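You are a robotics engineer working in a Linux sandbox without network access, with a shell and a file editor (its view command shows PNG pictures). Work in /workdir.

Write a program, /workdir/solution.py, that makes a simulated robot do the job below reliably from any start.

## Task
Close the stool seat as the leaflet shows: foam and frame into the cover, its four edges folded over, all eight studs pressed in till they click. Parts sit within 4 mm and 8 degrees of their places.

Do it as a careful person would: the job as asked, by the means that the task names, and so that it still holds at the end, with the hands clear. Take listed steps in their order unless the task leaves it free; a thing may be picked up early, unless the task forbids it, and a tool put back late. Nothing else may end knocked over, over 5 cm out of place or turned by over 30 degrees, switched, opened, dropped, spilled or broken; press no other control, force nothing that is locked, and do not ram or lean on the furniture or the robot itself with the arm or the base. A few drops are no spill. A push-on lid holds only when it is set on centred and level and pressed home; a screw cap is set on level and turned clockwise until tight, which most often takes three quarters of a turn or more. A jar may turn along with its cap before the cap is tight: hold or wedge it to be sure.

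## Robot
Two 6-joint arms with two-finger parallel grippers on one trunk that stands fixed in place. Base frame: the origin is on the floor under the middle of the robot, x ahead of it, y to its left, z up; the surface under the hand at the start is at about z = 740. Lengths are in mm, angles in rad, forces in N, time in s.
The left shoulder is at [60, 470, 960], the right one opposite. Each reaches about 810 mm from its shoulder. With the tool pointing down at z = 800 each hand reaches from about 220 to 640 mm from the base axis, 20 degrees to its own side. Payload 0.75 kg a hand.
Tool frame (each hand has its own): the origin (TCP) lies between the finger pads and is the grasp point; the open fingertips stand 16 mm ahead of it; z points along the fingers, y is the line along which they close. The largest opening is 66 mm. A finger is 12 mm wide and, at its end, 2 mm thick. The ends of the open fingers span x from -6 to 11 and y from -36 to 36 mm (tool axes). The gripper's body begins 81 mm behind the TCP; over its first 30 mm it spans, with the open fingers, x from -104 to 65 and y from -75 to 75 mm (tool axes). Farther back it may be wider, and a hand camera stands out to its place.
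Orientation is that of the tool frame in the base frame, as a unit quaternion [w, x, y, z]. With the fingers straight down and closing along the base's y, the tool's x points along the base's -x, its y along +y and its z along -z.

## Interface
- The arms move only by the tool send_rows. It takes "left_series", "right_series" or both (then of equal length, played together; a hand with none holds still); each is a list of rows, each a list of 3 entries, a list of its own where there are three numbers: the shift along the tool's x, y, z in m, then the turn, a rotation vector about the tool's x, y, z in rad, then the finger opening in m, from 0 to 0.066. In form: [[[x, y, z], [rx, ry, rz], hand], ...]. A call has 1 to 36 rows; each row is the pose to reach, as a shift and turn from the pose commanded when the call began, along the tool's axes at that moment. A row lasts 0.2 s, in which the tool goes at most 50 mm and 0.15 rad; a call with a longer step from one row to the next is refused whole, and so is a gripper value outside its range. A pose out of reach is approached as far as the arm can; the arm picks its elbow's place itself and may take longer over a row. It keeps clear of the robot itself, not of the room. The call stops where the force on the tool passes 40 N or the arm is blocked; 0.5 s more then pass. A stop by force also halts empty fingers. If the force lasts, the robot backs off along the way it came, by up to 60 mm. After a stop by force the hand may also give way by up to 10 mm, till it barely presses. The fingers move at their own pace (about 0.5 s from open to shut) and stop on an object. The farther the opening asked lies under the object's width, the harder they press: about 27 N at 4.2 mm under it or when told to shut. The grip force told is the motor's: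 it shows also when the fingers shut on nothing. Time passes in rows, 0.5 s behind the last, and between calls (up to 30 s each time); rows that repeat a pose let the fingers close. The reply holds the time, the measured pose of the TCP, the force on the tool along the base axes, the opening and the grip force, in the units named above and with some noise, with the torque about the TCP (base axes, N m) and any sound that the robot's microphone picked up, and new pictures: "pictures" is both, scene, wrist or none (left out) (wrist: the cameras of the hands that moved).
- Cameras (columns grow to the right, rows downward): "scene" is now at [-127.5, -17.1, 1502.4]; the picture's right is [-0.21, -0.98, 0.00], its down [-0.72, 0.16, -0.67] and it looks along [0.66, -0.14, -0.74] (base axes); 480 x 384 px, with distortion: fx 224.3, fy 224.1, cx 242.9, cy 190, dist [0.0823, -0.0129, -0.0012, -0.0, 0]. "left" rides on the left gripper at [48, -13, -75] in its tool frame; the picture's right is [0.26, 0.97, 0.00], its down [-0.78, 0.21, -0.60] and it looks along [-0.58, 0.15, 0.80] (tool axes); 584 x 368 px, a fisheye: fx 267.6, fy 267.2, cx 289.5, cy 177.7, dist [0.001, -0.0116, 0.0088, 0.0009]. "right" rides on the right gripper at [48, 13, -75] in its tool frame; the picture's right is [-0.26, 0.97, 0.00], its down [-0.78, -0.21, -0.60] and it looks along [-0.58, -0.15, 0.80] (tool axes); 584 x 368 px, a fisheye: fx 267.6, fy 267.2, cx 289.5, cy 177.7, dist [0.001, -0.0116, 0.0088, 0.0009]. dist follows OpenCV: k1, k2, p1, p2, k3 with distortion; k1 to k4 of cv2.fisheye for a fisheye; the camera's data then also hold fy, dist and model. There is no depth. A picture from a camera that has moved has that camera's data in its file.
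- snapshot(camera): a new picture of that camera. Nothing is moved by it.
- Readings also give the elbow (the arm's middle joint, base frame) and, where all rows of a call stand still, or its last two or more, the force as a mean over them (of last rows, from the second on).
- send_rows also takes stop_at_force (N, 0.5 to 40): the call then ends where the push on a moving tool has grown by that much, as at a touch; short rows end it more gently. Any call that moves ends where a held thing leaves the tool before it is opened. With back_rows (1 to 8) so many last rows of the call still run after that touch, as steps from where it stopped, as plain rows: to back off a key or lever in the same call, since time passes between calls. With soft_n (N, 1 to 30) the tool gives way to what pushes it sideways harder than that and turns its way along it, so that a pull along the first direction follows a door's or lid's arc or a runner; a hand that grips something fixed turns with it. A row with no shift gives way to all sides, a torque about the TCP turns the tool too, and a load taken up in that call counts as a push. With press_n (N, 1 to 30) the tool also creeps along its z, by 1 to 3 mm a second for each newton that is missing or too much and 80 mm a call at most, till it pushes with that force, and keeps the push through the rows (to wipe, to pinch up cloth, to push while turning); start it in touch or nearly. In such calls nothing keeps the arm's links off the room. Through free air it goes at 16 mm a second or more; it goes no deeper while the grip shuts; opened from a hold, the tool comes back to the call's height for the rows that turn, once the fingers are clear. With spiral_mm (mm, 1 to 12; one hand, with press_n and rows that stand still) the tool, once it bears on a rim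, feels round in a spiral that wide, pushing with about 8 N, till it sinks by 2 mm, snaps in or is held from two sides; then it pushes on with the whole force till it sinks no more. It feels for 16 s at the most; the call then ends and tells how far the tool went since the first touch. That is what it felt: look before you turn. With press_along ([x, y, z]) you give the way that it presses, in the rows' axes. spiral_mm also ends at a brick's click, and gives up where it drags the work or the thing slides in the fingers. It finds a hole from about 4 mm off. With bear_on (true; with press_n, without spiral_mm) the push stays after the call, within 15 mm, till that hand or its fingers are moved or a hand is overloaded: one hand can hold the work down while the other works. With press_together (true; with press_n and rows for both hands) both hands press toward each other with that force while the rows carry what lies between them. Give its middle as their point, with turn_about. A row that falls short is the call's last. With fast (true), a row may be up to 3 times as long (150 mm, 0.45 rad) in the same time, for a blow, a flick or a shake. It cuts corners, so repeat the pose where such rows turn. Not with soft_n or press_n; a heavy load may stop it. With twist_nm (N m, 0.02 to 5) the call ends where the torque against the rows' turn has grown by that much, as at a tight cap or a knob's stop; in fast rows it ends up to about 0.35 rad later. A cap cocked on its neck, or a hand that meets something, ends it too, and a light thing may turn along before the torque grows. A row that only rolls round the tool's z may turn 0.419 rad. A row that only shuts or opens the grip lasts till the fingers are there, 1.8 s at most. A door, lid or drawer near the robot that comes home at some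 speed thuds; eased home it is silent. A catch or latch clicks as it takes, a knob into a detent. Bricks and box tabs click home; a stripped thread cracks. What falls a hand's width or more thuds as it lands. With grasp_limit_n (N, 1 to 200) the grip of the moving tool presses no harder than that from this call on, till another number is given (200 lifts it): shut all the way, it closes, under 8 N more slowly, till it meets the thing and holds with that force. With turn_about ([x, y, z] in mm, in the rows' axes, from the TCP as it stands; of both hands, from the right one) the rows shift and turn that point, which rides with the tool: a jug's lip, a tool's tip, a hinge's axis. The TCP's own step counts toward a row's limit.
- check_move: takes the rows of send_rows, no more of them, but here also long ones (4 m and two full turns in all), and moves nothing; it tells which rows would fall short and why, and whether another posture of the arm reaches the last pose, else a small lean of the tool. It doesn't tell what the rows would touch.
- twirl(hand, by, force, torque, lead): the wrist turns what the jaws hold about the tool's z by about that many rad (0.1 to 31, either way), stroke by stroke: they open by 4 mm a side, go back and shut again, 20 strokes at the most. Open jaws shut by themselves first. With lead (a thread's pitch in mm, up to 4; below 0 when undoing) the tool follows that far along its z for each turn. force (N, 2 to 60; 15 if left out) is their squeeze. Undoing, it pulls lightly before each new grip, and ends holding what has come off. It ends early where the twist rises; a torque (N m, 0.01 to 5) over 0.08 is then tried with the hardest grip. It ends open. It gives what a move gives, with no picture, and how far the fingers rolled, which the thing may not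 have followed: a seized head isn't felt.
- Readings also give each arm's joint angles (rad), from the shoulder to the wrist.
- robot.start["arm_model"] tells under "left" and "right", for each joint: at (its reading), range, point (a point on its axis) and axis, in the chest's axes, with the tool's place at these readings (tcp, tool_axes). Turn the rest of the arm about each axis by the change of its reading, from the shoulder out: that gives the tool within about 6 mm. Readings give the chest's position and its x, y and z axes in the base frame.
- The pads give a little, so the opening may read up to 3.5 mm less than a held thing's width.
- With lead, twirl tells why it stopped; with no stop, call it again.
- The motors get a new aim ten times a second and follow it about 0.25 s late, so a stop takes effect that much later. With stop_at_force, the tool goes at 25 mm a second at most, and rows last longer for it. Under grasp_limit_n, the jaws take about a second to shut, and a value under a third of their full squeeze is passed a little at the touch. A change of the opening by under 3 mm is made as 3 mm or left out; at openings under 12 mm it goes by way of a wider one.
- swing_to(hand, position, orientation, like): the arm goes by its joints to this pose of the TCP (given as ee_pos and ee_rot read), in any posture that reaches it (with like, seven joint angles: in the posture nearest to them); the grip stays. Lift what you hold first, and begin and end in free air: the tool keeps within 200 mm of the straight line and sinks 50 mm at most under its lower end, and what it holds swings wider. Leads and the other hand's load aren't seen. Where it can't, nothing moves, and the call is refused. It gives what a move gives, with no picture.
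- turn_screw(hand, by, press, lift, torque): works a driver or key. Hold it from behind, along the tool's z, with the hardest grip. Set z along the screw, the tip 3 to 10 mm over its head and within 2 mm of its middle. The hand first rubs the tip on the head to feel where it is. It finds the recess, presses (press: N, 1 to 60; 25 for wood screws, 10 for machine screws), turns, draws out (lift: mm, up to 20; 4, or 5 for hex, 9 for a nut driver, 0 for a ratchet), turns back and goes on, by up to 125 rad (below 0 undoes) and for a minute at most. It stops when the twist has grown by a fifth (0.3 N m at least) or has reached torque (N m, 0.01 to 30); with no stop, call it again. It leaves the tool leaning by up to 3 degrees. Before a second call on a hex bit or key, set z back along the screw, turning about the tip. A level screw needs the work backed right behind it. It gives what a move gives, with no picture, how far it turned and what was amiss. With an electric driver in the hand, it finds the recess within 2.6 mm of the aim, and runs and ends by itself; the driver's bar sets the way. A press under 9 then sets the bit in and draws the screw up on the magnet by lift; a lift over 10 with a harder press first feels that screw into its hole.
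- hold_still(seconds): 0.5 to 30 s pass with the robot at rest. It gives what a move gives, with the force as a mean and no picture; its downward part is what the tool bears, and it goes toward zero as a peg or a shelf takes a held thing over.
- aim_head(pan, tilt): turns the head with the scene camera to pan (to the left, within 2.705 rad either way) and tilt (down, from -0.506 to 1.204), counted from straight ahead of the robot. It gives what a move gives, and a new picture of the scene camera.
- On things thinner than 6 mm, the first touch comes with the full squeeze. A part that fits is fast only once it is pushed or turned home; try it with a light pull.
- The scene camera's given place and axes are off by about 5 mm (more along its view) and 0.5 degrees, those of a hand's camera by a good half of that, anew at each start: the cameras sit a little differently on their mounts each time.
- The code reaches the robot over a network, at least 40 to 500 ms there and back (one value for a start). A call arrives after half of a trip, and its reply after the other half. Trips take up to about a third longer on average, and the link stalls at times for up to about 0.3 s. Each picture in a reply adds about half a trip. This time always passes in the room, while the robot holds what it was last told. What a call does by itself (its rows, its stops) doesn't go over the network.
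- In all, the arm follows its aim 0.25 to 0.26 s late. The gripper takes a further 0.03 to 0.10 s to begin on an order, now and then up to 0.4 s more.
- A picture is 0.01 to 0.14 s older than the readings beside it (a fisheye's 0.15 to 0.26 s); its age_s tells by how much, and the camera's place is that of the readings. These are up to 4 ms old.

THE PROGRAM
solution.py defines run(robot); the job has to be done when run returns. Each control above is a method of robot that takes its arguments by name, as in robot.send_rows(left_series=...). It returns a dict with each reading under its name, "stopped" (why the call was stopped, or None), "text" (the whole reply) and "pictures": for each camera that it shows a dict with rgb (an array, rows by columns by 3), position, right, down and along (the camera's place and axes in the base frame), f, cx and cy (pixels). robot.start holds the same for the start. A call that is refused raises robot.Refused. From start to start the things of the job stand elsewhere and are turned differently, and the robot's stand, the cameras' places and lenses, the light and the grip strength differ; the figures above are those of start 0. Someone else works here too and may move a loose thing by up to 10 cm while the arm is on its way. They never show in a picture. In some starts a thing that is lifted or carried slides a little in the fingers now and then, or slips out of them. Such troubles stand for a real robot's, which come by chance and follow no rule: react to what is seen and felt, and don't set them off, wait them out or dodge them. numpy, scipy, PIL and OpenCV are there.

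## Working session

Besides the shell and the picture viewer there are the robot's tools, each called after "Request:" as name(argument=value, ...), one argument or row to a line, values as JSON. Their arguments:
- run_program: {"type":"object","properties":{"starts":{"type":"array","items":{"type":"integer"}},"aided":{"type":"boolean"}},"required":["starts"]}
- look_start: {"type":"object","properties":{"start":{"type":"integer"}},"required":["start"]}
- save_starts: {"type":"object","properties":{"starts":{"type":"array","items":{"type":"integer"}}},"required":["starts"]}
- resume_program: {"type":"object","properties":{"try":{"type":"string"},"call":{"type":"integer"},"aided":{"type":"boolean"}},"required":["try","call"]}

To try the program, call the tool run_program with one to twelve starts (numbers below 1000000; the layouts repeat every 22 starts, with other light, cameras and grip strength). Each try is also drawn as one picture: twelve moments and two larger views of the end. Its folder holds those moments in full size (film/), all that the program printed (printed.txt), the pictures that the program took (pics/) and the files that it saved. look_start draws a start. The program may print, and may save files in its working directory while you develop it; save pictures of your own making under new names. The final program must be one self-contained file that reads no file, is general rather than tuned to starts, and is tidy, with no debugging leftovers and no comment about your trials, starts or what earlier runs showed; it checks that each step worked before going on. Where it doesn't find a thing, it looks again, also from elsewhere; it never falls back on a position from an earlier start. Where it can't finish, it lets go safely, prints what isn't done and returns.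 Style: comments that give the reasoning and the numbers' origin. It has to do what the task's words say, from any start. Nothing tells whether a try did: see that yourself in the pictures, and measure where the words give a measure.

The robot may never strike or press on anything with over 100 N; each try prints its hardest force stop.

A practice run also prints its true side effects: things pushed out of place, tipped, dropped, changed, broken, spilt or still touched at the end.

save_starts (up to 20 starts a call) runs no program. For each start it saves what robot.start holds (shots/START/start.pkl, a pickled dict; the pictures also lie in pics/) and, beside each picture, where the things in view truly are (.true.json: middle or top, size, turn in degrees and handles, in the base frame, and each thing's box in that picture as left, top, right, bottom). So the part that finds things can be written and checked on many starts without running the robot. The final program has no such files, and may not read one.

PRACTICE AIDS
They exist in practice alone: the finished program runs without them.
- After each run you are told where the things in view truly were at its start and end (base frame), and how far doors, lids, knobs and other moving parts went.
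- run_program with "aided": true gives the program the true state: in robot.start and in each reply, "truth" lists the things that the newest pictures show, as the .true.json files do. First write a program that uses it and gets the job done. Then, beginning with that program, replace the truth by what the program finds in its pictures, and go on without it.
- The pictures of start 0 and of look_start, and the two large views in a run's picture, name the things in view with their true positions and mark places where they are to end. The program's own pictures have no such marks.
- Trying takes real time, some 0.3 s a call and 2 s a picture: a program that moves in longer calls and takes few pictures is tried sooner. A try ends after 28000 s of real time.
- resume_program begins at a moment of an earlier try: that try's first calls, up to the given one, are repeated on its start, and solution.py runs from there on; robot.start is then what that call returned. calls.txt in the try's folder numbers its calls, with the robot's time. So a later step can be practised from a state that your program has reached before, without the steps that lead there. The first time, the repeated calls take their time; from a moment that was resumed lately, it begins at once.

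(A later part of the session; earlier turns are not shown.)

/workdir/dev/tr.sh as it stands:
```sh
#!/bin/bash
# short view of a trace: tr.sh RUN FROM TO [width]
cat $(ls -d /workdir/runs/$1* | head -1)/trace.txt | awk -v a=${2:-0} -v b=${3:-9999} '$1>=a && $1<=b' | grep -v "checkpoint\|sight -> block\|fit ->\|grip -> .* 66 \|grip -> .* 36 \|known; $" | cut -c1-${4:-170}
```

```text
truly, at the end (base frame, mm): sewn seat cover middle [367.0, -8.0, 764.0], turned -91.0 degrees; cored foam cushion middle [369.0, -6.0, 764.0], turned -91.0 degrees; webbed stool frame middle [368.0, -7.0, 794.0], turned -91.0 degrees; seat stud middle [313.0, 111.0, 806.0], turned -27.0 degrees; seat stud middle [429.0, 108.0, 806.0], turned -42.0 degrees; seat stud middle [267.0, 65.0, 806.0], turned -176.0 degrees; seat stud middle [468.0, -80.0, 806.0], turned -177.0 degrees; seat stud middle [264.0, -75.0, 806.0], turned 137.0 degrees; seat stud middle [422.0, -126.0, 806.0], turned -88.0 degrees; seat stud middle [306.0, -123.0, 806.0], turned 1.0 degrees; seat stud middle [471.0, 60.0, 806.0], turned -104.0 degrees; stud block middle [546.0, -360.0, 752.0], turned -90.0 degrees; stud block middle [546.0, 300.0, 752.0], turned -90.0 degrees; right cover edge middle [364.0, -136.0, 803.0], turned to -0.0 degrees (shut 0.0, open 140.0); left cover edge middle [370.0, 120.0, 803.0], turned to -0.0 degrees (shut 0.0, open 140.0); notched rail middle [418.0, 785.0, 764.0], turned -90.0 degrees
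truly, parts that move: right cover edge turns from 0 (shut) to 140 (open) degrees: 132 at the start, -0 to 140 on the way, -0 at the end; front cover edge turns from 0 (shut) to 140 (open) degrees: 132 at the start, -0 to 140 on the way, -0 at the end; back cover edge turns from 0 (shut) to 140 (open) degrees: 132 at the start, -0 to 132.6 on the way, -0 at the end; left cover edge turns from 0 (shut) to 140 (open) degrees: 132 at the start, -0 to 132.7 on the way, -0 at the end
{('frame', 1): 27, ('stud', 4): 45, ('stud', 7): 55, ('stud', 1): 17}
dropped frame 128
putting the frame in: the frame has slipped out of the fingers
dropped stud 261
setting a stud: the stud has slipped out of the fingers
dropped stud 354
setting a stud: the stud has slipped out of the fingers
dropped stud 455
setting a stud: the left arm was stopped: the held thing left the tool
setting a stud: an eyelet does not show
setting a stud: an eyelet does not show
setting a stud: an eyelet does not show
snaps 8 clicked {0, 1, 2, 3, 4, 5, 6, 7}
calls 875 pics 161 real 1707 s cpu 60

start 58: the program ran to its end; ended at 1565 s after 763 calls; force stops 0; side effects: none; picture: runs/065_start58/film.png
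truly, at the start (base frame, mm): sewn seat cover middle [389.0, -16.0, 764.0], turned -84.0 degrees; cored foam cushion middle [362.0, 359.0, 760.0], turned -7.0 degrees; webbed stool frame middle [335.0, -348.0, 750.0], turned -3.0 degrees; seat stud middle [453.0, 177.0, 754.0], turned -69.0 degrees; seat stud middle [505.0, -201.0, 754.0], turned -27.0 degrees; seat stud middle [628.0, -102.0, 754.0], turned -109.0 degrees; seat stud middle [699.0, -370.0, 754.0], turned -91.0 degrees; right cover edge middle [407.0, -175.0, 790.0], turned to 132.0 degrees (shut 0.0, open 140.0); front cover edge middle [244.0, -32.0, 790.0], turned to 132.0 degrees (shut 0.0, open 140.0); back cover edge middle [533.0, 1.0, 790.0], turned to 132.0 degrees (shut 0.0, open 140.0); notched rail middle [418.0, 785.0, 764.0], turned -90.0 degrees; left cover edge middle [371.0, 144.0, 790.0], turned to 132.0 degrees (shut 0.0, open 140.0); long cleat middle [353.0, 872.0, 746.0], turned -90.0 degrees; stud block middle [546.0, -360.0, 752.0], turned -90.0 degrees
truly, at the end (base frame, mm): sewn seat cover middle [373.0, -1.0, 764.0], turned -91.0 degrees; cored foam cushion middle [374.0, -2.0, 764.0], turned -91.0 degrees; webbed stool frame middle [373.0, -2.0, 794.0], turned -91.0 degrees; seat stud middle [272.0, 70.0, 806.0], turned -100.0 degrees; seat stud middle [474.0, -73.0, 806.0], turned -17.0 degrees; seat stud middle [432.0, 114.0, 806.0], turned 24.0 degrees; seat stud middle [316.0, 116.0, 806.0], turned -72.0 degrees; seat stud middle [476.0, 67.0, 806.0], turned -109.0 degrees; seat stud middle [313.0, -118.0, 806.0], turned -13.0 degrees; seat stud middle [270.0, -70.0, 806.0], turned -124.0 degrees; seat stud middle [429.0, -120.0, 806.0], turned 0.0 degrees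; stud block middle [546.0, -360.0, 752.0], turned -90.0 degrees; stud block middle [546.0, 300.0, 752.0], turned -90.0 degrees; left cover edge middle [375.0, 127.0, 803.0], turned to -0.0 degrees (shut 0.0, open 140.0); right cover edge middle [371.0, -129.0, 803.0], turned to -0.0 degrees (shut 0.0, open 140.0); notched rail middle [418.0, 785.0, 764.0], turned -90.0 degrees
truly, parts that move: right cover edge turns from 0 (shut) to 140 (open) degrees: 132 at the start, -0 to 132.7 on the way, -0 at the end; front cover edge turns from 0 (shut) to 140 (open) degrees: 132 at the start, -0 to 132.3 on the way, -0 at the end; back cover edge turns from 0 (shut) to 140 (open) degrees: 132 at the start, -0 to 132.5 on the way, -0 at the end; left cover edge turns from 0 (shut) to 140 (open) degrees: 132 at the start, -0 to 132.6 on the way, -0 at the end
{('foam', 1): 12, ('stud', 1): 48, ('stud', 9): 46, ('stud', 2): 59}
dropped foam 89
putting the foam in: the foam has slipped out of the fingers
dropped stud 274
setting a stud: the stud has slipped out of the fingers
setting a stud: an eyelet does not show
snaps 8 clicked {0, 1, 2, 3, 5, 6, 7}
calls 763 pics 137 real 1543 s cpu 54

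start 59: the program ran to its end; ended at 1707 s after 798 calls; force stops 0; side effects: none; picture: runs/065_start59/film.png
truly, at the start (base frame, mm): sewn seat cover middle [376.0, -30.0, 764.0], turned -94.0 degrees; cored foam cushion middle [357.0, 315.0, 760.0], turned 89.0 degrees; webbed stool frame middle [341.0, -367.0, 750.0], turned 6.0 degrees; seat stud middle [671.0, 228.0, 754.0], turned 83.0 degrees; seat stud middle [726.0, 245.0, 754.0], turned -38.0 degrees; seat stud middle [592.0, -22.0, 754.0], turned 3.0 degrees; seat stud middle [699.0, -440.0, 754.0], turned 5.0 degrees; seat stud middle [599.0, -124.0, 754.0], turned 7.0 degrees; left cover edge middle [387.0, 130.0, 790.0], turned to 132.0 degrees (shut 0.0, open 140.0); right cover edge middle [364.0, -190.0, 790.0], turned to 132.0 degrees (shut 0.0, open 140.0); front cover edge middle [230.0, -19.0, 790.0], turned to 132.0 degrees (shut 0.0, open 140.0); back cover edge middle [521.0, -40.0, 790.0], turned to 132.0 degrees (shut 0.0, open 140.0); stud block middle [543.0, 311.0, 752.0], turned -89.0 degrees; stud block middle [546.0, -360.0, 752.0], turned -90.0 degrees
truly, at the end (base frame, mm): sewn seat cover middle [372.0, 7.0, 764.0], turned -90.0 degrees; cored foam cushion middle [374.0, 6.0, 764.0], turned -90.0 degrees; webbed stool frame middle [373.0, 8.0, 794.0], turned 90.0 degrees; seat stud middle [270.0, 78.0, 806.0], turned -50.0 degrees; seat stud middle [474.0, 78.0, 806.0], turned 118.0 degrees; seat stud middle [430.0, 125.0, 806.0], turned -130.0 degrees; seat stud middle [314.0, 125.0, 806.0], turned -3.0 degrees; seat stud middle [271.0, -62.0, 806.0], turned 56.0 degrees; seat stud middle [475.0, -62.0, 806.0], turned 6.0 degrees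; seat stud middle [431.0, -109.0, 806.0], turned 38.0 degrees; seat stud middle [315.0, -109.0, 806.0], turned -111.0 degrees; stud block middle [546.0, -360.0, 752.0], turned -90.0 degrees; stud block middle [543.0, 311.0, 752.0], turned -89.0 degrees; left cover edge middle [372.0, 135.0, 803.0], turned to -0.0 degrees (shut 0.0, open 140.0); right cover edge middle [372.0, -121.0, 803.0], turned to -0.0 degrees (shut 0.0, open 140.0); notched rail middle [418.0, 785.0, 764.0], turned -90.0 degrees
truly, parts that move: left cover edge turns from 0 (shut) to 140 (open) degrees: 132 at the start, -0 to 132.5 on the way, -0 at the end; right cover edge turns from 0 (shut) to 140 (open) degrees: 132 at the start, -0 to 132.6 on the way, -0 at the end; front cover edge turns from 0 (shut) to 140 (open) degrees: 132 at the start, -0 to 132.2 on the way, -0 at the end; back cover edge turns from 0 (shut) to 140 (open) degrees: 132 at the start, -0 to 132.4 on the way, -0 at the end
{('frame', 1): 54, ('stud', 6): 23, ('stud', 9): 11, ('stud', 2): 22}
dropped frame 141
putting the frame in: the frame has slipped out of the fingers
dropped stud 272
setting a stud: the stud has slipped out of the fingers
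dropped stud 389
setting a stud: the stud has slipped out of the fingers
dropped stud 465
setting a stud: the stud has slipped out of the fingers
snaps 8 clicked {0, 1, 2, 3, 4, 5, 6, 7}
calls 798 pics 158 real 1640 s cpu 66

start 60: the program ran to its end; ended at 2252 s after 959 calls; force stops 0; side effects: none; picture: runs/065_start60/film.png
truly, at the start (base frame, mm): sewn seat cover middle [376.0, -111.0, 764.0], turned -96.0 degrees; cored foam cushion middle [393.0, 264.0, 760.0], turned -10.0 degrees; webbed stool frame middle [384.0, -453.0, 750.0], turned 3.0 degrees; seat stud middle [663.0, 185.0, 754.0], turned 111.0 degrees; seat stud middle [605.0, 386.0, 754.0], turned -105.0 degrees; seat stud middle [548.0, 32.0, 754.0], turned 126.0 degrees; seat stud middle [786.0, -364.0, 754.0], turned -153.0 degrees; seat stud middle [648.0, -202.0, 754.0], turned -116.0 degrees; seat stud middle [581.0, -557.0, 754.0], turned 165.0 degrees; seat stud middle [736.0, -413.0, 754.0], turned 89.0 degrees; right cover edge middle [360.0, -271.0, 790.0], turned to 132.1 degrees (shut 0.0, open 140.0); notched rail middle [468.0, 735.0, 764.0], turned -90.0 degrees; back cover edge middle [521.0, -126.0, 790.0], turned to 132.1 degrees (shut 0.0, open 140.0); long cleat middle [403.0, 822.0, 746.0], turned -90.0 degrees; stud block middle [596.0, -410.0, 752.0], turned -90.0 degrees; front cover edge middle [232.0, -96.0, 790.0], turned to 132.1 degrees (shut 0.0, open 140.0)
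truly, at the end (base frame, mm): sewn seat cover middle [371.0, -4.0, 764.0], turned -91.0 degrees; cored foam cushion middle [370.0, -5.0, 764.0], turned -91.0 degrees; webbed stool frame middle [371.0, -4.0, 794.0], turned 89.0 degrees; seat stud middle [270.0, 67.0, 806.0], turned 150.0 degrees; seat stud middle [315.0, 114.0, 806.0], turned -151.0 degrees; seat stud middle [431.0, 112.0, 806.0], turned -131.0 degrees; seat stud middle [474.0, 64.0, 806.0], turned -165.0 degrees; seat stud middle [268.0, -72.0, 806.0], turned -74.0 degrees; seat stud middle [472.0, -76.0, 806.0], turned -18.0 degrees; seat stud middle [311.0, -120.0, 806.0], turned -123.0 degrees; seat stud middle [427.0, -122.0, 806.0], turned 70.0 degrees; stud block middle [596.0, -410.0, 752.0], turned -90.0 degrees; right cover edge middle [368.0, -132.0, 803.0], turned to -0.0 degrees (shut 0.0, open 140.0); left cover edge middle [373.0, 124.0, 803.0], turned to -0.0 degrees (shut 0.0, open 140.0); notched rail middle [468.0, 735.0, 764.0], turned -90.0 degrees; stud block middle [596.0, 250.0, 752.0], turned -90.0 degrees
truly, parts that move: right cover edge turns from 0 (shut) to 140 (open) degrees: 132.1 at the start, -0 to 133 on the way, -0 at the end; back cover edge turns from 0 (shut) to 140 (open) degrees: 132.1 at the start, -0 to 132.7 on the way, -0 at the end; front cover edge turns from 0 (shut) to 140 (open) degrees: 132.1 at the start, -0 to 132.6 on the way, -0 at the end; left cover edge turns from 0 (shut) to 140 (open) degrees: 132.1 at the start, -0 to 140 on the way, -0 at the end
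{('foam', 1): 27, ('stud', 4): 42, ('stud', 3): 23, ('stud', 7): 26}
dropped foam 102
putting the foam in: the foam has slipped out of the fingers
putting the frame in: the frame has not gone right into the cover
dropped stud 361
setting a stud: the stud has slipped out of the fingers
dropped stud 388
setting a stud: the stud has slipped out of the fingers
dropped stud 495
setting a stud: the stud has slipped out of the fingers
setting a stud: a stud is not where it was
setting a stud: no loose stud is to be seen
setting a stud: no loose stud is to be seen
setting a stud: no loose stud is to be seen
snaps 8 clicked {0, 1, 2, 3, 4, 5, 6, 7}
calls 959 pics 221 real 2046 s cpu 104

start 61: the program ran to its end; ended at 1700 s after 742 calls; force stops 0; side effects: none; picture: runs/065_start61/film.png
truly, at the start (base frame, mm): sewn seat cover middle [393.0, -86.0, 764.0], turned -93.0 degrees; cored foam cushion middle [375.0, 311.0, 760.0], turned -1.0 degrees; webbed stool frame middle [399.0, -381.0, 750.0], turned -4.0 degrees; seat stud middle [667.0, 301.0, 754.0], turned -17.0 degrees; seat stud middle [730.0, 242.0, 754.0], turned -15.0 degrees; seat stud middle [594.0, -541.0, 754.0], turned 13.0 degrees; seat stud middle [749.0, -305.0, 754.0], turned 87.0 degrees; seat stud middle [681.0, -281.0, 754.0], turned 63.0 degrees; seat stud middle [579.0, -253.0, 754.0], turned -41.0 degrees; right cover edge middle [384.0, -246.0, 790.0], turned to 132.0 degrees (shut 0.0, open 140.0); left cover edge middle [402.0, 74.0, 790.0], turned to 132.0 degrees (shut 0.0, open 140.0); back cover edge middle [538.0, -94.0, 790.0], turned to 132.0 degrees (shut 0.0, open 140.0); front cover edge middle [248.0, -78.0, 790.0], turned to 132.0 degrees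 (shut 0.0, open 140.0); stud block middle [596.0, -410.0, 752.0], turned -90.0 degrees
truly, at the end (base frame, mm): sewn seat cover middle [371.0, 9.0, 764.0], turned -90.0 degrees; cored foam cushion middle [373.0, 9.0, 764.0], turned -90.0 degrees; webbed stool frame middle [371.0, 8.0, 794.0], turned 90.0 degrees; seat stud middle [313.0, 125.0, 806.0], turned 68.0 degrees; seat stud middle [473.0, 78.0, 806.0], turned 84.0 degrees; seat stud middle [269.0, 79.0, 806.0], turned 72.0 degrees; seat stud middle [429.0, 125.0, 806.0], turned -100.0 degrees; seat stud middle [269.0, -61.0, 806.0], turned -163.0 degrees; seat stud middle [473.0, -62.0, 806.0], turned 49.0 degrees; seat stud middle [428.0, -109.0, 806.0], turned 117.0 degrees; seat stud middle [312.0, -109.0, 806.0], turned -104.0 degrees; stud block middle [596.0, -410.0, 752.0], turned -90.0 degrees; right cover edge middle [370.0, -119.0, 803.0], turned to -0.0 degrees (shut 0.0, open 140.0); left cover edge middle [372.0, 137.0, 803.0], turned to -0.0 degrees (shut 0.0, open 140.0); notched rail middle [468.0, 735.0, 764.0], turned -90.0 degrees; stud block middle [595.0, 239.0, 752.0], turned -96.0 degrees
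truly, parts that move: right cover edge turns from 0 (shut) to 140 (open) degrees: 132 at the start, -0 to 132.7 on the way, -0 at the end; left cover edge turns from 0 (shut) to 140 (open) degrees: 132 at the start, -0 to 132.6 on the way, -0 at the end; back cover edge turns from 0 (shut) to 140 (open) degrees: 132 at the start, -0 to 132.5 on the way, -0 at the end; front cover edge turns from 0 (shut) to 140 (open) degrees: 132 at the start, -0 to 132.4 on the way, -0 at the end
{('foam', 1): 14, ('stud', 7): 58, ('stud', 5): 18, ('stud', 6): 48}
dropped foam 101
putting the foam in: the foam has slipped out of the fingers
dropped stud 395
setting a stud: the stud has slipped out of the fingers
dropped stud 419
setting a stud: the stud has slipped out of the fingers
dropped stud 448
setting a stud: the stud has slipped out of the fingers
snaps 8 clicked {0, 1, 2, 3, 4, 5, 6, 7}
calls 742 pics 148 real 1672 s cpu 59

start 62: the program ran to its end; ended at 1586 s after 747 calls; force stops 0; side effects: none; picture: runs/065_start62/film.png
truly, at the start (base frame, mm): sewn seat cover middle [371.0, -11.0, 764.0], turned -95.0 degrees; cored foam cushion middle [361.0, 351.0, 760.0], turned 2.0 degrees; webbed stool frame middle [331.0, -330.0, 750.0], turned -5.0 degrees; seat stud middle [673.0, 202.0, 754.0], turned 88.0 degrees; seat stud middle [495.0, 190.0, 754.0], turned 13.0 degrees; seat stud middle [612.0, 186.0, 754.0], turned -65.0 degrees; seat stud middle [519.0, -237.0, 754.0], turned 46.0 degrees; seat stud middle [709.0, -472.0, 754.0], turned 165.0 degrees; seat stud middle [652.0, -375.0, 754.0], turned -142.0 degrees; seat stud middle [645.0, -454.0, 754.0], turned 35.0 degrees; front cover edge middle [226.0, 1.0, 790.0],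 turned to 132.0 degrees (shut 0.0, open 140.0); right cover edge middle [358.0, -171.0, 790.0], turned to 132.0 degrees (shut 0.0, open 140.0); left cover edge middle [384.0, 149.0, 790.0], turned to 132.0 degrees (shut 0.0, open 140.0); stud block middle [546.0, -360.0, 752.0], turned -90.0 degrees; back cover edge middle [516.0, -23.0, 790.0], turned to 132.0 degrees (shut 0.0, open 140.0); leaflet middle [735.0, -114.0, 873.0], turned -95.0 degrees
truly, at the end (base frame, mm): sewn seat cover middle [379.0, 3.0, 764.0], turned -90.0 degrees; cored foam cushion middle [380.0, 3.0, 764.0], turned -90.0 degrees; webbed stool frame middle [380.0, 3.0, 794.0], turned -90.0 degrees; seat stud middle [482.0, 72.0, 806.0], turned -4.0 degrees; seat stud middle [322.0, 120.0, 806.0], turned 131.0 degrees; seat stud middle [278.0, 73.0, 806.0], turned 99.0 degrees; seat stud middle [438.0, 119.0, 806.0], turned -68.0 degrees; seat stud middle [321.0, -114.0, 806.0], turned -42.0 degrees; seat stud middle [277.0, -67.0, 806.0], turned -73.0 degrees; seat stud middle [437.0, -115.0, 806.0], turned -151.0 degrees; seat stud middle [481.0, -68.0, 806.0], turned -178.0 degrees; stud block middle [546.0, -360.0, 752.0], turned -90.0 degrees; stud block middle [546.0, 300.0, 752.0], turned -90.0 degrees; left cover edge middle [380.0, 130.0, 803.0], turned to -0.0 degrees (shut 0.0, open 140.0); right cover edge middle [379.0, -125.0, 803.0], turned to -0.0 degrees (shut 0.0, open 140.0); notched rail middle [418.0, 785.0, 764.0], turned -90.0 degrees
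truly, parts that move: front cover edge turns from 0 (shut) to 140 (open) degrees: 132 at the start, -0 to 132.2 on the way, -0 at the end; right cover edge turns from 0 (shut) to 140 (open) degrees: 132 at the start, -0 to 132.6 on the way, -0 at the end; left cover edge turns from 0 (shut) to 140 (open) degrees: 132 at the start, -0 to 132.5 on the way, -0 at the end; back cover edge turns from 0 (shut) to 140 (open) degrees: 132 at the start, -0 to 132.4 on the way, -0 at the end
{('frame', 1): 43, ('stud', 6): 15, ('stud', 1): 20, ('stud', 5): 25}
dropped frame 112
putting the frame in: the frame has slipped out of the fingers
dropped stud 200
setting a stud: the stud has slipped out of the fingers
setting a stud: the stud does not show in the fingers
dropped stud 324
setting a stud: the stud has slipped out of the fingers
dropped stud 342
setting a stud: the stud has slipped out of the fingers
setting a stud: a stud is not where it was
snaps 8 clicked {0, 1, 2, 3, 4, 5, 6, 7}
calls 747 pics 144 real 1584 s cpu 61

start 63: the program ran to its end; ended at 1852 s after 880 calls; force stops 0; side effects: none; picture: runs/065_start63/film.png
truly, at the start (base frame, mm): sewn seat cover middle [394.0, -64.0, 764.0], turned -92.0 degrees; cored foam cushion middle [386.0, 315.0, 760.0], turned 6.0 degrees; webbed stool frame middle [381.0, -400.0, 750.0], turned -1.0 degrees; seat stud middle [719.0, 290.0, 754.0], turned 99.0 degrees; seat stud middle [594.0, 190.0, 754.0], turned -132.0 degrees; seat stud middle [595.0, 210.0, 754.0], turned -169.0 degrees; seat stud middle [778.0, -376.0, 754.0], turned -76.0 degrees; seat stud middle [594.0, -143.0, 754.0], turned -81.0 degrees; seat stud middle [695.0, -337.0, 754.0], turned 34.0 degrees; seat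 stud middle [572.0, -187.0, 754.0], turned -25.0 degrees; right cover edge middle [387.0, -224.0, 790.0], turned to 132.0 degrees (shut 0.0, open 140.0); left cover edge middle [401.0, 96.0, 790.0], turned to 132.0 degrees (shut 0.0, open 140.0); front cover edge middle [249.0, -58.0, 790.0], turned to 132.0 degrees (shut 0.0, open 140.0); back cover edge middle [540.0, -70.0, 790.0], turned to 132.0 degrees (shut 0.0, open 140.0); stud block middle [596.0, -360.0, 752.0], turned -90.0 degrees; stud block middle [587.0, 348.0, 752.0], turned -86.0 degrees
truly, at the end (base frame, mm): sewn seat cover middle [376.0, -3.0, 764.0], turned -92.0 degrees; cored foam cushion middle [376.0, -4.0, 764.0], turned -92.0 degrees; webbed stool frame middle [375.0, -3.0, 794.0], turned 88.0 degrees; seat stud middle [438.0, 112.0, 806.0], turned 122.0 degrees; seat stud middle [322.0, 116.0, 806.0], turned -69.0 degrees; seat stud middle [276.0, 70.0, 806.0], turned 35.0 degrees; seat stud middle [480.0, 63.0, 806.0], turned 3.0 degrees; seat stud middle [429.0, -122.0, 806.0], turned -12.0 degrees; seat stud middle [475.0, -77.0, 806.0], turned -67.0 degrees; seat stud middle [271.0, -70.0, 806.0], turned 80.0 degrees; seat stud middle [313.0, -118.0, 806.0], turned 5.0 degrees; stud block middle [587.0, 348.0, 752.0], turned -86.0 degrees; right cover edge middle [371.0, -131.0, 803.0], turned to -0.0 degrees (shut 0.0, open 140.0); left cover edge middle [380.0, 124.0, 803.0], turned to -0.0 degrees (shut 0.0, open 140.0); stud block middle [596.0, -360.0, 752.0], turned -90.0 degrees; notched rail middle [468.0, 785.0, 764.0], turned -90.0 degrees
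truly, parts that move: right cover edge turns from 0 (shut) to 140 (open) degrees: 132 at the start, -0 to 132.7 on the way, -0 at the end; left cover edge turns from 0 (shut) to 140 (open) degrees: 132 at the start, -0 to 132.7 on the way, -0 at the end; front cover edge turns from 0 (shut) to 140 (open) degrees: 132 at the start, -0 to 132.3 on the way, -0 at the end; back cover edge turns from 0 (shut) to 140 (open) degrees: 132 at the start, -0 to 132.5 on the way, -0 at the end
{('foam', 1): 18, ('stud', 3): 52, ('stud', 5): 48, ('stud', 4): 35}
dropped foam 100
putting the foam in: the foam has slipped out of the fingers
setting a stud: a stud is not where it was
dropped stud 351
setting a stud: the stud has slipped out of the fingers
dropped stud 373
setting a stud: the stud has slipped out of the fingers
dropped stud 390
setting a stud: the stud has slipped out of the fingers
setting a stud: an eyelet does not show
snaps 8 clicked {0, 1, 2, 3, 4, 5, 6, 7}
calls 880 pics 175 real 1847 s cpu 71

start 66: the program ran to its end; ended at 2004 s after 811 calls; force stops 0; side effects: none; picture: runs/065_start66/film.png
truly, at the start (base frame, mm): sewn seat cover middle [382.0, -153.0, 764.0], turned -88.0 degrees; cored foam cushion middle [388.0, 230.0, 760.0], turned 6.0 degrees; webbed stool frame middle [395.0, -487.0, 750.0], turned -13.0 degrees; seat stud middle [641.0, 48.0, 754.0], turned -8.0 degrees; seat stud middle [635.0, 193.0, 754.0], turned 98.0 degrees; seat stud middle [711.0, 295.0, 754.0], turned 6.0 degrees; seat stud middle [688.0, -388.0, 754.0], turned 44.0 degrees; seat stud middle [622.0, -252.0, 754.0], turned 161.0 degrees; seat stud middle [734.0, -474.0, 754.0], turned -68.0 degrees; seat stud middle [643.0,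 -310.0, 754.0], turned 178.0 degrees; left cover edge middle [375.0, 7.0, 790.0], turned to 132.0 degrees (shut 0.0, open 140.0); right cover edge middle [389.0, -313.0, 790.0], turned to 132.0 degrees (shut 0.0, open 140.0); front cover edge middle [236.0, -159.0, 790.0], turned to 132.0 degrees (shut 0.0, open 140.0); back cover edge middle [527.0, -147.0, 790.0], turned to 132.0 degrees (shut 0.0, open 140.0); stud block middle [596.0, 200.0, 752.0], turned -90.0 degrees; stud block middle [596.0, -460.0, 752.0], turned -90.0 degrees
truly, at the end (base frame, mm): sewn seat cover middle [376.0, 2.0, 764.0], turned -89.0 degrees; cored foam cushion middle [377.0, 2.0, 764.0], turned -89.0 degrees; webbed stool frame middle [376.0, 3.0, 794.0], turned 91.0 degrees; seat stud middle [272.0, 71.0, 806.0], turned -92.0 degrees; seat stud middle [476.0, 75.0, 806.0], turned -27.0 degrees; seat stud middle [431.0, 121.0, 806.0], turned 53.0 degrees; seat stud middle [315.0, 119.0, 806.0], turned 13.0 degrees; seat stud middle [437.0, -113.0, 806.0], turned 61.0 degrees; seat stud middle [321.0, -115.0, 806.0], turned 169.0 degrees; seat stud middle [479.0, -65.0, 806.0], turned -53.0 degrees; seat stud middle [276.0, -69.0, 806.0], turned -50.0 degrees; left cover edge middle [373.0, 130.0, 803.0], turned to -0.0 degrees (shut 0.0, open 140.0); stud block middle [596.0, -460.0, 752.0], turned -90.0 degrees; notched rail middle [468.0, 685.0, 764.0], turned -90.0 degrees; right cover edge middle [379.0, -126.0, 803.0], turned to -0.0 degrees (shut 0.0, open 140.0); long cleat middle [403.0, 772.0, 746.0], turned -90.0 degrees
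truly, parts that move: left cover edge turns from 0 (shut) to 140 (open) degrees: 132 at the start, -0 to 140 on the way, -0 at the end; right cover edge turns from 0 (shut) to 140 (open) degrees: 132 at the start, -0 to 132.9 on the way, -0 at the end; front cover edge turns from 0 (shut) to 140 (open) degrees: 132 at the start, -0 to 132.6 on the way, -0 at the end; back cover edge turns from 0 (shut) to 140 (open) degrees: 132 at the start, -0 to 140 on the way, -0 at the end
{('foam', 1): 51, ('stud', 7): 32, ('stud', 4): 47, ('stud', 8): 29}
dropped foam 122
putting the foam in: the foam has slipped out of the fingers
putting the foam in: the foam is not to be seen
looking round: the cover is not to be seen
setting a stud: a stud is harder to get at than it seemed
dropped stud 441
setting a stud: the stud has slipped out of the fingers
dropped stud 542
setting a stud: the stud has slipped out of the fingers
dropped stud 566
setting a stud: the stud has slipped out of the fingers
snaps 8 clicked {0, 1, 2, 3, 4, 5, 6, 7}
calls 811 pics 178 real 1835 s cpu 81

start 67: the program ran to its end; ended at 2305 s after 950 calls; force stops 0; side effects: none; picture: runs/065_start67/film.png
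truly, at the start (base frame, mm): sewn seat cover middle [418.0, -10.0, 764.0], turned -86.0 degrees; cored foam cushion middle [391.0, 292.0, 760.0], turned -1.0 degrees; webbed stool frame middle [409.0, -328.0, 750.0], turned -2.0 degrees; seat stud middle [709.0, 429.0, 754.0], turned 121.0 degrees; seat stud middle [667.0, 335.0, 754.0], turned 110.0 degrees; seat stud middle [640.0, 139.0, 754.0], turned 66.0 degrees; seat stud middle [565.0, 259.0, 754.0], turned -17.0 degrees; seat stud middle [610.0, 6.0, 754.0], turned 10.0 degrees; seat stud middle [698.0, -533.0, 754.0], turned -106.0 degrees; seat stud middle [580.0, -196.0, 754.0], turned -95.0 degrees; seat stud middle [713.0, -410.0, 754.0], turned 43.0 degrees; right cover edge middle [428.0, -170.0, 790.0], turned to 132.0 degrees (shut 0.0, open 140.0); notched rail middle [468.0, 785.0, 764.0], turned -90.0 degrees; front cover edge middle [273.0, -19.0, 790.0], turned to 132.0 degrees (shut 0.0, open 140.0); long cleat middle [403.0, 872.0, 746.0], turned -90.0 degrees; stud block middle [596.0, -360.0, 752.0], turned -90.0 degrees
truly, at the end (base frame, mm): sewn seat cover middle [333.0, 2.0, 764.0], turned -89.0 degrees; cored foam cushion middle [334.0, 3.0, 764.0], turned -90.0 degrees; webbed stool frame middle [332.0, 3.0, 794.0], turned -89.0 degrees; seat stud middle [434.0, 74.0, 807.0], turned 45.0 degrees; seat stud middle [389.0, 121.0, 807.0], turned 59.0 degrees; seat stud middle [283.0, 70.0, 796.0], turned -29.0 degrees; seat stud middle [273.0, 120.0, 807.0], turned -18.0 degrees; seat stud middle [230.0, 72.0, 807.0], turned -87.0 degrees; seat stud middle [231.0, -68.0, 807.0], turned 47.0 degrees; seat stud middle [275.0, -114.0, 807.0], turned -61.0 degrees; seat stud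 middle [391.0, -113.0, 807.0], turned 55.0 degrees; right cover edge middle [334.0, -126.0, 803.0], turned to -0.0 degrees (shut 0.0, open 140.0); stud block middle [596.0, -360.0, 752.0], turned -90.0 degrees; left cover edge middle [332.0, 130.0, 803.0], turned to -0.0 degrees (shut 0.0, open 140.0); stud block middle [596.0, 300.0, 752.0], turned -90.0 degrees; notched rail middle [468.0, 785.0, 764.0], turned -90.0 degrees
truly, parts that move: right cover edge turns from 0 (shut) to 140 (open) degrees: 132 at the start, -0 to 132.6 on the way, -0 at the end; front cover edge turns from 0 (shut) to 140 (open) degrees: 132 at the start, -0 to 132.2 on the way, -0 at the end; left cover edge turns from 0 (shut) to 140 (open) degrees: 132 at the start, -0 to 132.6 on the way, -0 at the end; back cover edge turns from 0 (shut) to 140 (open) degrees: 132 at the start, -0 to 132.5 on the way, -0 at the end
{('foam', 1): 44, ('stud', 3): 23, ('stud', 7): 17, ('stud', 4): 13}
dropped foam 99
putting the foam in: the foam has slipped out of the fingers
putting the frame in: the frame has not gone right into the cover
dropped stud 338
setting a stud: the stud has slipped out of the fingers
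setting a stud: a stud is harder to get at than it seemed
dropped stud 361
setting a stud: the stud has slipped out of the fingers
dropped stud 460
setting a stud: the stud has slipped out of the fingers
setting a stud: a stud is not where it was
setting a stud: a stud is harder to get at than it seemed
setting a stud: a stud is harder to get at than it seemed
setting a stud: a stud is not where it was
setting a stud: a stud is harder to get at than it seemed
setting a stud: a stud is not where it was
setting a stud: a stud is harder to get at than it seemed
setting a stud: a stud is not in its hole
setting a stud: a stud is not where it was
setting a stud: a stud is not where it was
setting a stud: no loose stud is to be seen
setting a stud: no loose stud is to be seen
setting a stud: a stud is not where it was
setting a stud: a stud is not where it was
setting a stud: a stud is not where it was
setting a stud: a stud is not where it was
NOT DONE setting a stud
snaps 0 clicked set()
calls 950 pics 246 real 2050 s cpu 129
```

```bash
cd /workdir; dev/tr.sh 065_start67 455 | grep -v "see_held\|see_eyelet\|plan_setting\|push ->\|recover\|locate ->" | cut -c1-175 | head -190
```

```text
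 457     grip -> left 0 18.4 at [722.93 420.58 760.78] F[-7.7  0.8  3.4]
 460   !! DROPPED stud [708.07 426.93 849.41] width 0.00 set_stud
 460 TROUBLE in set_stud the stud has slipped out of the fingers
 465 set_stud
 465   take_stud
 465     study stud(618.7 2.5 760.7 y108.6 t1.2) sure=True pin=14
 468         note_studs -> 1 known; (618 -2 760 t2 p14)
 468       see_stud -> stud(617.8 -2.5 759.6 y108.5 t2.3) sure=True pin=14T(610 6 754 t0)
 468     make_room stud(617.8 -2.5 759.6 y108.5 t2.3) sure=True pin=14
 468       draw_cover [339.   0. 740.]
 470         sight -> cover n206/344 s0.92 (371.7 2.6 740.7 y89.1 t0.2)T(367 7 764 y-90 t0)
 481       note_studs -> 1 known; (618 -1 762 t0 p14)
 481     see_stud -> stud(617.5 -1.4 762.4 y108.6 t0.2) sure=True pin=14T(610 6 754 t0)
 483     TROUBLE in see_stud a stud is not where it was
 488 set_stud
 488   take_stud
 488     sweep 1 14
 494       note_studs -> 2 known; (657 356 746 t88 p0) (651 296 744 t177 p0)
 494     study stud(656.8 355.9 746.1 y88.7 t88.2) sure=True pin=0
 496         note_studs -> 2 known; (649 292 747 t179 p13) (655 351 750 t94 p1)
 496       see_stud -> stud(654.6 351.2 749.6 y89.2 t93.5) sure=True pin=1T(645 355 750 t90)
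 498         note_studs -> 2 known; (648 297 748 t180 p13) (655 360 748 t93 p1)
 498       see_stud -> stud(655.1 359.9 748.1 y88.2 t92.7) sure=True pin=1T(645 355 750 t90)
 500         note_studs -> 1 known; (655 355 750 t90 p18)
 500       see_stud -> stud(655.5 355.4 749.6 y96.7 t89.9) sure=True pin=18T(645 355 750 t90)
 503       note_studs -> 1 known; (654 354 750 t90 p18)
 503     see_stud -> stud(654.1 353.8 750.3 y-88.8 t90.2) sure=True pin=18T(645 355 750 t90)
 503   TROUBLE in take_stud a stud is harder to get at than it seemed
 508 set_stud
 508   take_stud
 508     study stud(654.1 353.8 750.3 y-88.8 t90.2) sure=True pin=18
 511         note_studs -> 2 known; (658 356 748 t91 p18) (651 296 745 t179 p9)
 511       see_stud -> stud(657.7 356.2 747.7 y-88.5 t91.2) sure=True pin=18T(645 355 750 t90)
 514       note_studs -> 2 known; (653 355 750 t90 p20) (647 296 747 t176 p9)
 514     see_stud -> stud(653.2 355.2 750.1 y92.7 t89.7) sure=True pin=20T(645 355 750 t90)
 514   TROUBLE in take_stud a stud is harder to get at than it seemed
 519 set_stud
 519   take_stud
 521       note_studs -> 2 known; (657 358 748 t89 p20) (649 297 748 t179 p9)
 521     see_stud -> stud(648.5 296.8 747.7 y-12.9 t179.3) sure=True pin=9T(640 304 754 t180)
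 523       note_studs -> 2 known; (650 297 747 t179 p11)
 523     see_stud -> stud(649.6 297.2 747.5 y-12.9 t179.2) sure=True pin=11T(640 304 754 t180)
 527     grip -> left 0 18.4 at [652.02 296.94 745.89] F[-5.5  2.3  2.6]
 529   lay_down left
 534   study stud(363.2 340.7 752.5 y-120.3 t118.8) sure=False pin=0
 537       note_studs -> 2 known; ?(361 338 755 t0 p0)
 537     TROUBLE in see_stud a stud is not where it was
 542 set_stud
 542   take_stud
 542     study stud(361.0 338.0 755.0 y0.0 t0.0) sure=False pin=0
 544         note_studs -> 2 known; (359 337 746 t179 p1)
 544       see_stud -> stud(358.6 337.2 745.7 y-118.7 t178.8) sure=True pin=1T(355 351 755 t121)
 547         note_studs -> 2 known; (362 344 751 t91 p0)
 547       see_stud -> stud(361.6 343.7 750.7 y65.2 t91.5) sure=True pin=0T(355 351 755 t121)
 549         note_studs -> 2 known; (363 341 750 t90 p11)
 549       see_stud -> stud(362.9 340.9 750.1 y-146.7 t89.9) sure=True pin=11T(355 351 755 t121)
 552       note_studs -> 2 known; (362 342 747 t85 p14)
 552     see_stud -> stud(361.9 341.9 747.2 y-117.4 t84.8) sure=True pin=14T(355 351 755 t121)
 554       note_studs -> 2 known; (362 342 745 t84 p14)
 554     see_stud -> stud(361.6 341.8 745.3 y-117.2 t84.3) sure=True pin=14T(355 351 755 t121)
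 556       note_studs -> 2 known; (362 341 747 t84 p14)
 556     see_stud -> stud(361.5 341.5 747.3 y-117.2 t84.4) sure=True pin=14T(355 351 755 t121)
 560     grip -> left 0 18.7 at [361.4  343.62 745.08] F[-4.6  3.   3.2]
 562   lay_down left
 568   study stud(440.2 342.0 751.9 y-34.2 t85.1) sure=False pin=0
 571       note_studs -> 2 known; (444 343 748 t89 p9)
 571     see_stud -> stud(444.1 342.6 747.7 y-27.3 t89.0) sure=True pin=9
 571 set_stud
 571   take_stud
 574       note_studs -> 2 known; (440 345 748 t90 p16)
 574     see_stud -> stud(440.3 345.2 747.6 y151.2 t90.1) sure=True pin=16T(426 352 750 t90)
 576       note_studs -> 2 known; (441 345 750 t90 p16)
 576     see_stud -> stud(440.8 344.8 749.6 y152.3 t90.4) sure=True pin=16T(426 352 750 t90)
 581     grip -> left 0 18.4 at [437.8  344.77 747.06] F[-1.8  1.   2.7]
 601   lower -> True 2.0@5.8/0.0 0.8@3.2/0.0 0.8@3.2/0.0 0.6@0.2/0.0 0.7@-2.0/0.0 0.7@-1.1/0.0 1.1@-2.6/0.0 0.8@-4.0/1.5 1.4@-8.5/-0.0 1.5@-9.4/0.1 1.3@-11.3/0.3 0.7@-12.
 604   see_seated -> (443.6 75.4 814.2 y90.8 t0.8)T(437 80 807 t0)
 604 set_stud
 604   take_stud
 604     study stud(656.5 358.2 748.4 y93.1 t88.7) sure=True pin=20
 607         note_studs -> 1 known; (655 351 748 t90 p20)
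 607       see_stud -> stud(654.8 350.8 748.1 y92.8 t89.5) sure=True pin=20T(645 355 750 t90)
 610       note_studs -> 1 known; (657 357 747 t88 p20)
 610     see_stud -> stud(656.6 356.7 746.5 y92.9 t88.4) sure=True pin=20T(645 355 750 t90)
 612       note_studs -> 1 known; (656 356 749 t90 p20)
 612     see_stud -> stud(655.8 356.2 749.5 y100.6 t89.9) sure=True pin=20T(645 355 750 t90)
 617     grip -> left 0 26.9 at [658.48 347.85 747.16] F[-14.4   3.5   2.9]
 618   lay_down left
 624   study stud(400.5 339.4 752.4 y119.9 t90.0) sure=False pin=0
 627       note_studs -> 1 known; (399 338 748 t90 p16)
 627     see_stud -> stud(398.9 337.9 748.0 y-152.4 t90.3) sure=True pin=16T(384 342 750 t90)
 627 set_stud
 627   take_stud
 630       note_studs -> 1 known; (397 342 748 t91 p16)
 630     see_stud -> stud(397.0 341.6 747.7 y-150.9 t90.7) sure=True pin=16T(384 342 750 t90)
 632       note_studs -> 1 known; (398 341 750 t90 p16)
 632     see_stud -> stud(397.8 341.4 749.5 y-158.3 t90.1) sure=True pin=16T(384 342 750 t90)
 636     grip -> left 0 18.4 at [395.22 340.66 747.32] F[-1.   0.6  2.4]
 656   lower -> True 1.8@6.9/0.0 0.9@5.6/0.0 0.3@1.9/0.0 0.7@0.8/0.0 0.8@-2.1/0.0 0.7@-2.6/0.0 0.6@-3.4/0.0 0.9@-5.1/0.4 1.2@-6.5/1.4 0.9@-9.8/1.1 0.7@-10.9/1.7 0.6@-12.6
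 659   see_seated -> (398.4 122.6 813.9 y90.8 t1.0)T(392 126 807 t0)
 659 set_stud
 659   take_stud
 659     sweep 1 14
 666       note_studs -> 1 known; (617 -4 760 t1 p5)
 666     study stud(616.5 -4.0 760.0 y137.3 t1.4) sure=True pin=5
 669         note_studs -> 1 known; (619 2 759 t3 p6)
 669       see_stud -> stud(619.5 1.9 759.4 y137.3 t3.2) sure=True pin=6T(610 6 754 t0)
 671         note_studs -> 1 known; (617 4 760 t2 p6)
 671       see_stud -> stud(616.7 3.9 759.7 y137.4 t1.6) sure=True pin=6T(610 6 754 t0)
 673         note_studs -> 1 known; (618 3 760 t0 p6)
 673       see_stud -> stud(618.1 2.8 759.6 y137.3 t0.3) sure=True pin=6T(610 6 754 t0)
 677       note_studs -> 1 known; (617 -3 761 t0 p10)
 677     see_stud -> stud(616.9 -2.5 761.2 y137.3 t0.3) sure=True pin=10T(610 6 754 t0)
 677   TROUBLE in take_stud a stud is harder to get at than it seemed
 682 set_stud
 682   take_stud
 682     study stud(616.9 -2.5 761.2 y137.3 t0.3) sure=True pin=10
 684         note_studs -> 1 known; (620 -1 759 t1 p10)
 684       see_stud -> stud(619.9 -1.3 759.1 y137.3 t0.6) sure=True pin=10T(610 6 754 t0)
 687       note_studs -> 1 known; (618 0 763 t1 p10)
 687     see_stud -> stud(617.9 0.4 762.6 y137.3 t0.8) sure=True pin=10T(610 6 754 t0)
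 689     TROUBLE in see_stud a stud is not where it was
 694 set_stud
 694   take_stud
 694     sweep 1 14
 701       note_studs -> 1 known; (616 3 759 t5 p0)
 701     study stud(616.1 3.1 759.3 y-103.4 t4.5) sure=True pin=0
 703         note_studs -> 1 known; (617 -3 761 t1 p7)
 703       see_stud -> stud(617.1 -2.6 761.0 y150.3 t0.6) sure=True pin=7T(610 6 754 t0)
 705         note_studs -> 1 known; (615 -5 762 t0 p10)
 705       see_stud -> stud(614.9 -5.5 761.7 y150.3 t0.5) sure=True pin=10T(610 6 754 t0)
 709       note_studs -> 1 known; (619 4 761 t1 p10)
 709     see_stud -> stud(618.6 4.3 760.8 y150.3 t1.1) sure=True pin=10T(610 6 754 t0)
 709   TROUBLE in take_stud a stud is harder to get at than it seemed
 714 set_stud
 714   take_stud
 714     study stud(618.6 4.3 760.8 y150.3 t1.1) sure=True pin=10
 716         note_studs -> 1 known; (617 -5 760 t2 p10)
 716       see_stud -> stud(616.7 -4.9 759.8 y150.3 t2.4) sure=True pin=10T(610 6 754 t0)
 719       note_studs -> 1 known; (616 -3 762 t0 p12)
 719     see_stud -> stud(615.5 -3.2 762.2 y150.3 t0.4) sure=True pin=12T(610 6 754 t0)
 721       note_studs -> 1 known; (615 -3 763 t0 p16)
 721     see_stud -> stud(615.0 -2.7 763.1 y150.3 t0.3) sure=True pin=16T(610 6 754 t0)
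 725     grip -> left 0 18.4 at [616.35  -5.72 762.33] F[-12.7   7.7   5.3]
 745   lower -> True 0.7@6.1/0.0 0.3@4.7/0.0 2.0@1.6/0.0 0.8@1.4/0.0 0.3@0.8/0.0 0.5@-3.4/0.0 0.3@-3.7/0.0 0.5@-4.4/1.1 0.6@-6.5/2.0 0.8@-9.0/2.5 0.4@-12.6/1.4 0.8@-13.5/
 748     note_studs -> 1 known; (286 62 796 t91 p1)
 748   TROUBLE in see_seated a stud is not in its hole
 753 set_stud
 753   take_stud
 753     study stud(285.6 62.0 795.9 y64.2 t90.9) sure=True pin=1
 756         note_studs -> 2 known; (285 64 796 t88 p15)
 756       see_stud -> stud(285.1 63.6 796.5 y-118.2 t87.8) sure=True pin=15T(285 74 796 t90)
 756     make_room stud(285.1 63.6 796.5 y-118.2 t87.8) sure=True pin=15
 756       draw_cover [339.  60. 740.]
 758         sight -> cover n176/312 s0.85 (341.2 3.1 740.5 y90.8 t0.2)T(337 7 764 y-88 t0)
 768       note_studs -> 2 known; (289 123 793 t91 p13)
 768     TROUBLE in see_stud a stud is not where it was
 772 set_stud
 772   take_stud
 772     study stud(288.8 123.3 793.2 y60.2 t90.7) sure=True pin=13
 775         note_studs -> 1 known; (283 119 793 t88 p13)
 775       see_stud -> stud(283.0 119.4 792.7 y-116.9 t87.5) sure=True pin=13T(285 131 796 t90)
 775     make_room stud(283.0 119.4 792.7 y-116.9 t87.5) sure=True pin=13
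 775       draw_cover [339. -60. 740.]
 779         sight -> cover n170/312 s0.89 (341.0 61.4 740.7 y89.5 t0.1)T(336 64 764 y-90 t0)
 789     TROUBLE in see_stud a stud is not where it was
 794 set_stud
 794   take_stud
 794     sweep 1 14
 825   TROUBLE in take_stud no loose stud is to be seen
 832 set_stud
 832   take_stud
 832     sweep 1 14
 837       note_studs -> 1 known; ?(285 10 801 t0 p0)
 865   TROUBLE in take_stud no loose stud is to be seen
 871 set_stud
 871   take_stud
 871     sweep 1 14
 876       note_studs -> 1 known; ?(281 8 801 t0 p0)
 889       note_studs -> 2 known; ?(229 544 755 t0 p0)
 906     study stud(229.0 544.0 755.0 y0.0 t0.0) sure=False pin=0
 908       TROUBLE in see_stud a stud is not where it was
 913 set_stud
 913   take_stud
 913     study stud(281.0 8.0 801.0 y0.0 t0.0) sure=False pin=0
 915         note_studs -> 1 known; (284 6 797 t88 p7)
 915       see_stud -> stud(283.7 6.2 797.3 y-134.4 t88.4) sure=True pin=7T(283 15 796 t90)
 917         note_studs -> 1 known; ?(271 26 823 t0 p0)
 917       TROUBLE in see_stud a stud is not where it was
 921 set_stud
 921   take_stud
```

```bash
cd /workdir; for r in 60 67; do dev/tr.sh 065_start$r 100 260 | grep "TROUBLE\|DROP\|see_load\|seek\|put_in" | cut -c1-190; done
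```

```text
 102   !! DROPPED foam [381.41 264.54 862.81] width 0.00 put_in
 102 TROUBLE in put_in the foam has slipped out of the fingers
 106 put_in foam
 106   seek foam
 125   see_load -> n61/69 s0.88 (390.9 -60.3 839.9 y-90.3 t0.6)T(400 -63 859 y-90 t0) rel(1.6 3.4 99.5 y179.9 t1.0) F[ 1.6 -2.6  3.5]
 128   see_load -> n65/68 s0.96 (395.9 -60.7 819.6 y-90.1 t0.7)T(404 -64 839 y-90 t1) rel(1.1 -0.9 79.8 y180.0 t0.7) F[ 10.4 -22.9  -3.8]
 131   see_load -> n58/67 s0.87 (394.6 -62.7 796.3 y-90.1 t0.6)T(403 -66 817 y-90 t0) rel(-0.6 -0.1 56.8 y-180.0 t0.4) F[-2.2  3.9 -6.8]
 133   see_load -> n62/70 s0.89 (395.3 -64.6 744.7 y-90.7 t0.6)T(403 -68 765 y-91 t0) rel(-1.8 -0.5 6.5 y179.7 t0.8) F[ 2.7 -5.4  3. ]
 137 put_in frame
 152   see_load -> n234/284 s0.97 (394.4 -65.5 838.3 y89.8 t1.1)T(402 -68 847 y90 t1) rel(-5.3 2.9 98.7 y0.4 t0.2) F[ -6.6 -12.8  -5.1]
 158   see_load -> n237/290 s0.96 (397.1 -62.9 817.4 y89.2 t0.9)T(404 -66 826 y89 t1) rel(-2.1 0.3 79.1 y-0.3 t0.5) F[ 6.3 12.9 -9.7]
 163   see_load -> n248/291 s0.99 (397.5 -61.4 794.0 y90.0 t0.9)T(404 -64 802 y90 t1) rel(-0.9 0.2 55.0 y0.4 t0.1) F[  6.1   9.6 -10.3]
 168   see_load -> n245/291 s0.98 (397.8 -60.1 796.4 y89.3 t1.0)T(405 -63 805 y89 t1) rel(0.3 -0.3 57.6 y-0.3 t0.1) F[-1.  -3.  -3.3]
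 170   see_load -> n239/291 s0.96 (399.3 -57.7 788.1 y89.6 t1.0)T(406 -61 797 y90 t1) rel(2.6 -1.5 49.2 y-0.0 t1.7) F[-0.9  0.9  6.7]
 170 TROUBLE in put_in the frame has not gone right into the cover
 176 put_in frame
 179   see_load -> n252/293 s0.99 (395.3 -63.3 838.8 y89.7 t0.1)T(402 -67 848 y90 t0) rel(-4.4 2.1 100.3 y0.2 t1.2) F[ -7.  -11.6  -3.5]
 185   see_load -> n249/293 s0.97 (395.6 -62.6 816.9 y89.4 t1.4)T(403 -65 826 y89 t1) rel(-3.7 1.0 76.9 y-0.3 t1.1) F[ 8.  14.4 -9.7]
 192   see_load -> n242/290 s0.96 (397.7 -59.7 797.2 y89.9 t0.4)T(404 -63 806 y90 t0) rel(-0.1 -0.1 59.0 y0.2 t0.8) F[  3.7   5.5 -10.9]
 195   see_load -> n247/290 s0.98 (398.5 -60.0 794.4 y89.6 t1.2)T(405 -63 803 y90 t1) rel(-0.1 -0.8 56.5 y-0.0 t0.3) F[ -5.9 -12.3  -4.1]
 197   see_load -> n245/290 s0.97 (398.0 -59.2 785.1 y89.4 t1.7)T(405 -63 794 y89 t2) rel(0.4 -0.4 47.1 y-0.2 t2.6) F[-0.9 -2.6  7.1]
 105 put_in foam
 105   seek foam
 113 put_in frame
 127   see_load -> n276/305 s0.97 (401.3 -14.2 838.5 y91.0 t1.0)T(398 -10 846 y-88 t1) rel(1.5 2.5 98.2 y0.0 t0.9) F[ -7.7 -16.1  -6.1]
 137   see_load -> n279/301 s0.97 (403.3 -17.1 818.1 y90.8 t0.2)T(400 -13 826 y-88 t0) rel(-2.0 0.9 77.7 y-0.1 t0.2) F[ -7.3 -13.7  -6.3]
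 147   see_load -> n275/299 s0.95 (404.0 -14.7 797.5 y90.8 t0.7)T(400 -10 806 y-88 t1) rel(0.6 0.3 56.9 y-0.1 t0.6) F[  2.7   4.7 -10.4]
 149   see_load -> n284/299 s0.98 (405.7 -11.8 788.7 y90.9 t1.0)T(402 -8 797 y-88 t1) rel(3.1 -1.7 48.4 y-0.0 t1.0) F[-5.2 -8.9  2.6]
 149 TROUBLE in put_in the frame has not gone right into the cover
 155 put_in frame
 158   see_load -> n252/297 s0.95 (400.6 -16.3 831.5 y91.4 t1.8)T(398 -12 841 y-88 t2) rel(-1.8 2.8 92.3 y0.3 t1.7) F[ -8.4 -15.4  -5.3]
 164   see_load -> n252/297 s0.95 (402.9 -17.1 816.6 y91.0 t0.1)T(400 -13 827 y-88 t0) rel(-2.9 0.4 77.3 y-0.1 t0.3) F[-0.7 -0.5 -4.9]
 167   see_load -> n248/294 s0.97 (404.0 -12.9 796.4 y91.0 t1.0)T(401 -9 806 y-88 t1) rel(1.2 -0.4 56.9 y-0.1 t0.8) F[-1.8 -3.2 -1.6]
 169   see_load -> n250/294 s0.98 (403.9 -14.6 797.2 y90.8 t0.4)T(401 -11 806 y-88 t0) rel(-0.5 -0.2 57.5 y-0.3 t0.2) F[ -8.6 -16.6  -4.3]
 171   see_load -> n244/293 s0.95 (405.0 -12.3 786.3 y91.3 t1.1)T(402 -9 796 y-88 t1) rel(1.4 -1.2 46.8 y0.3 t0.9) F[1.2 2.3 6.2]
```

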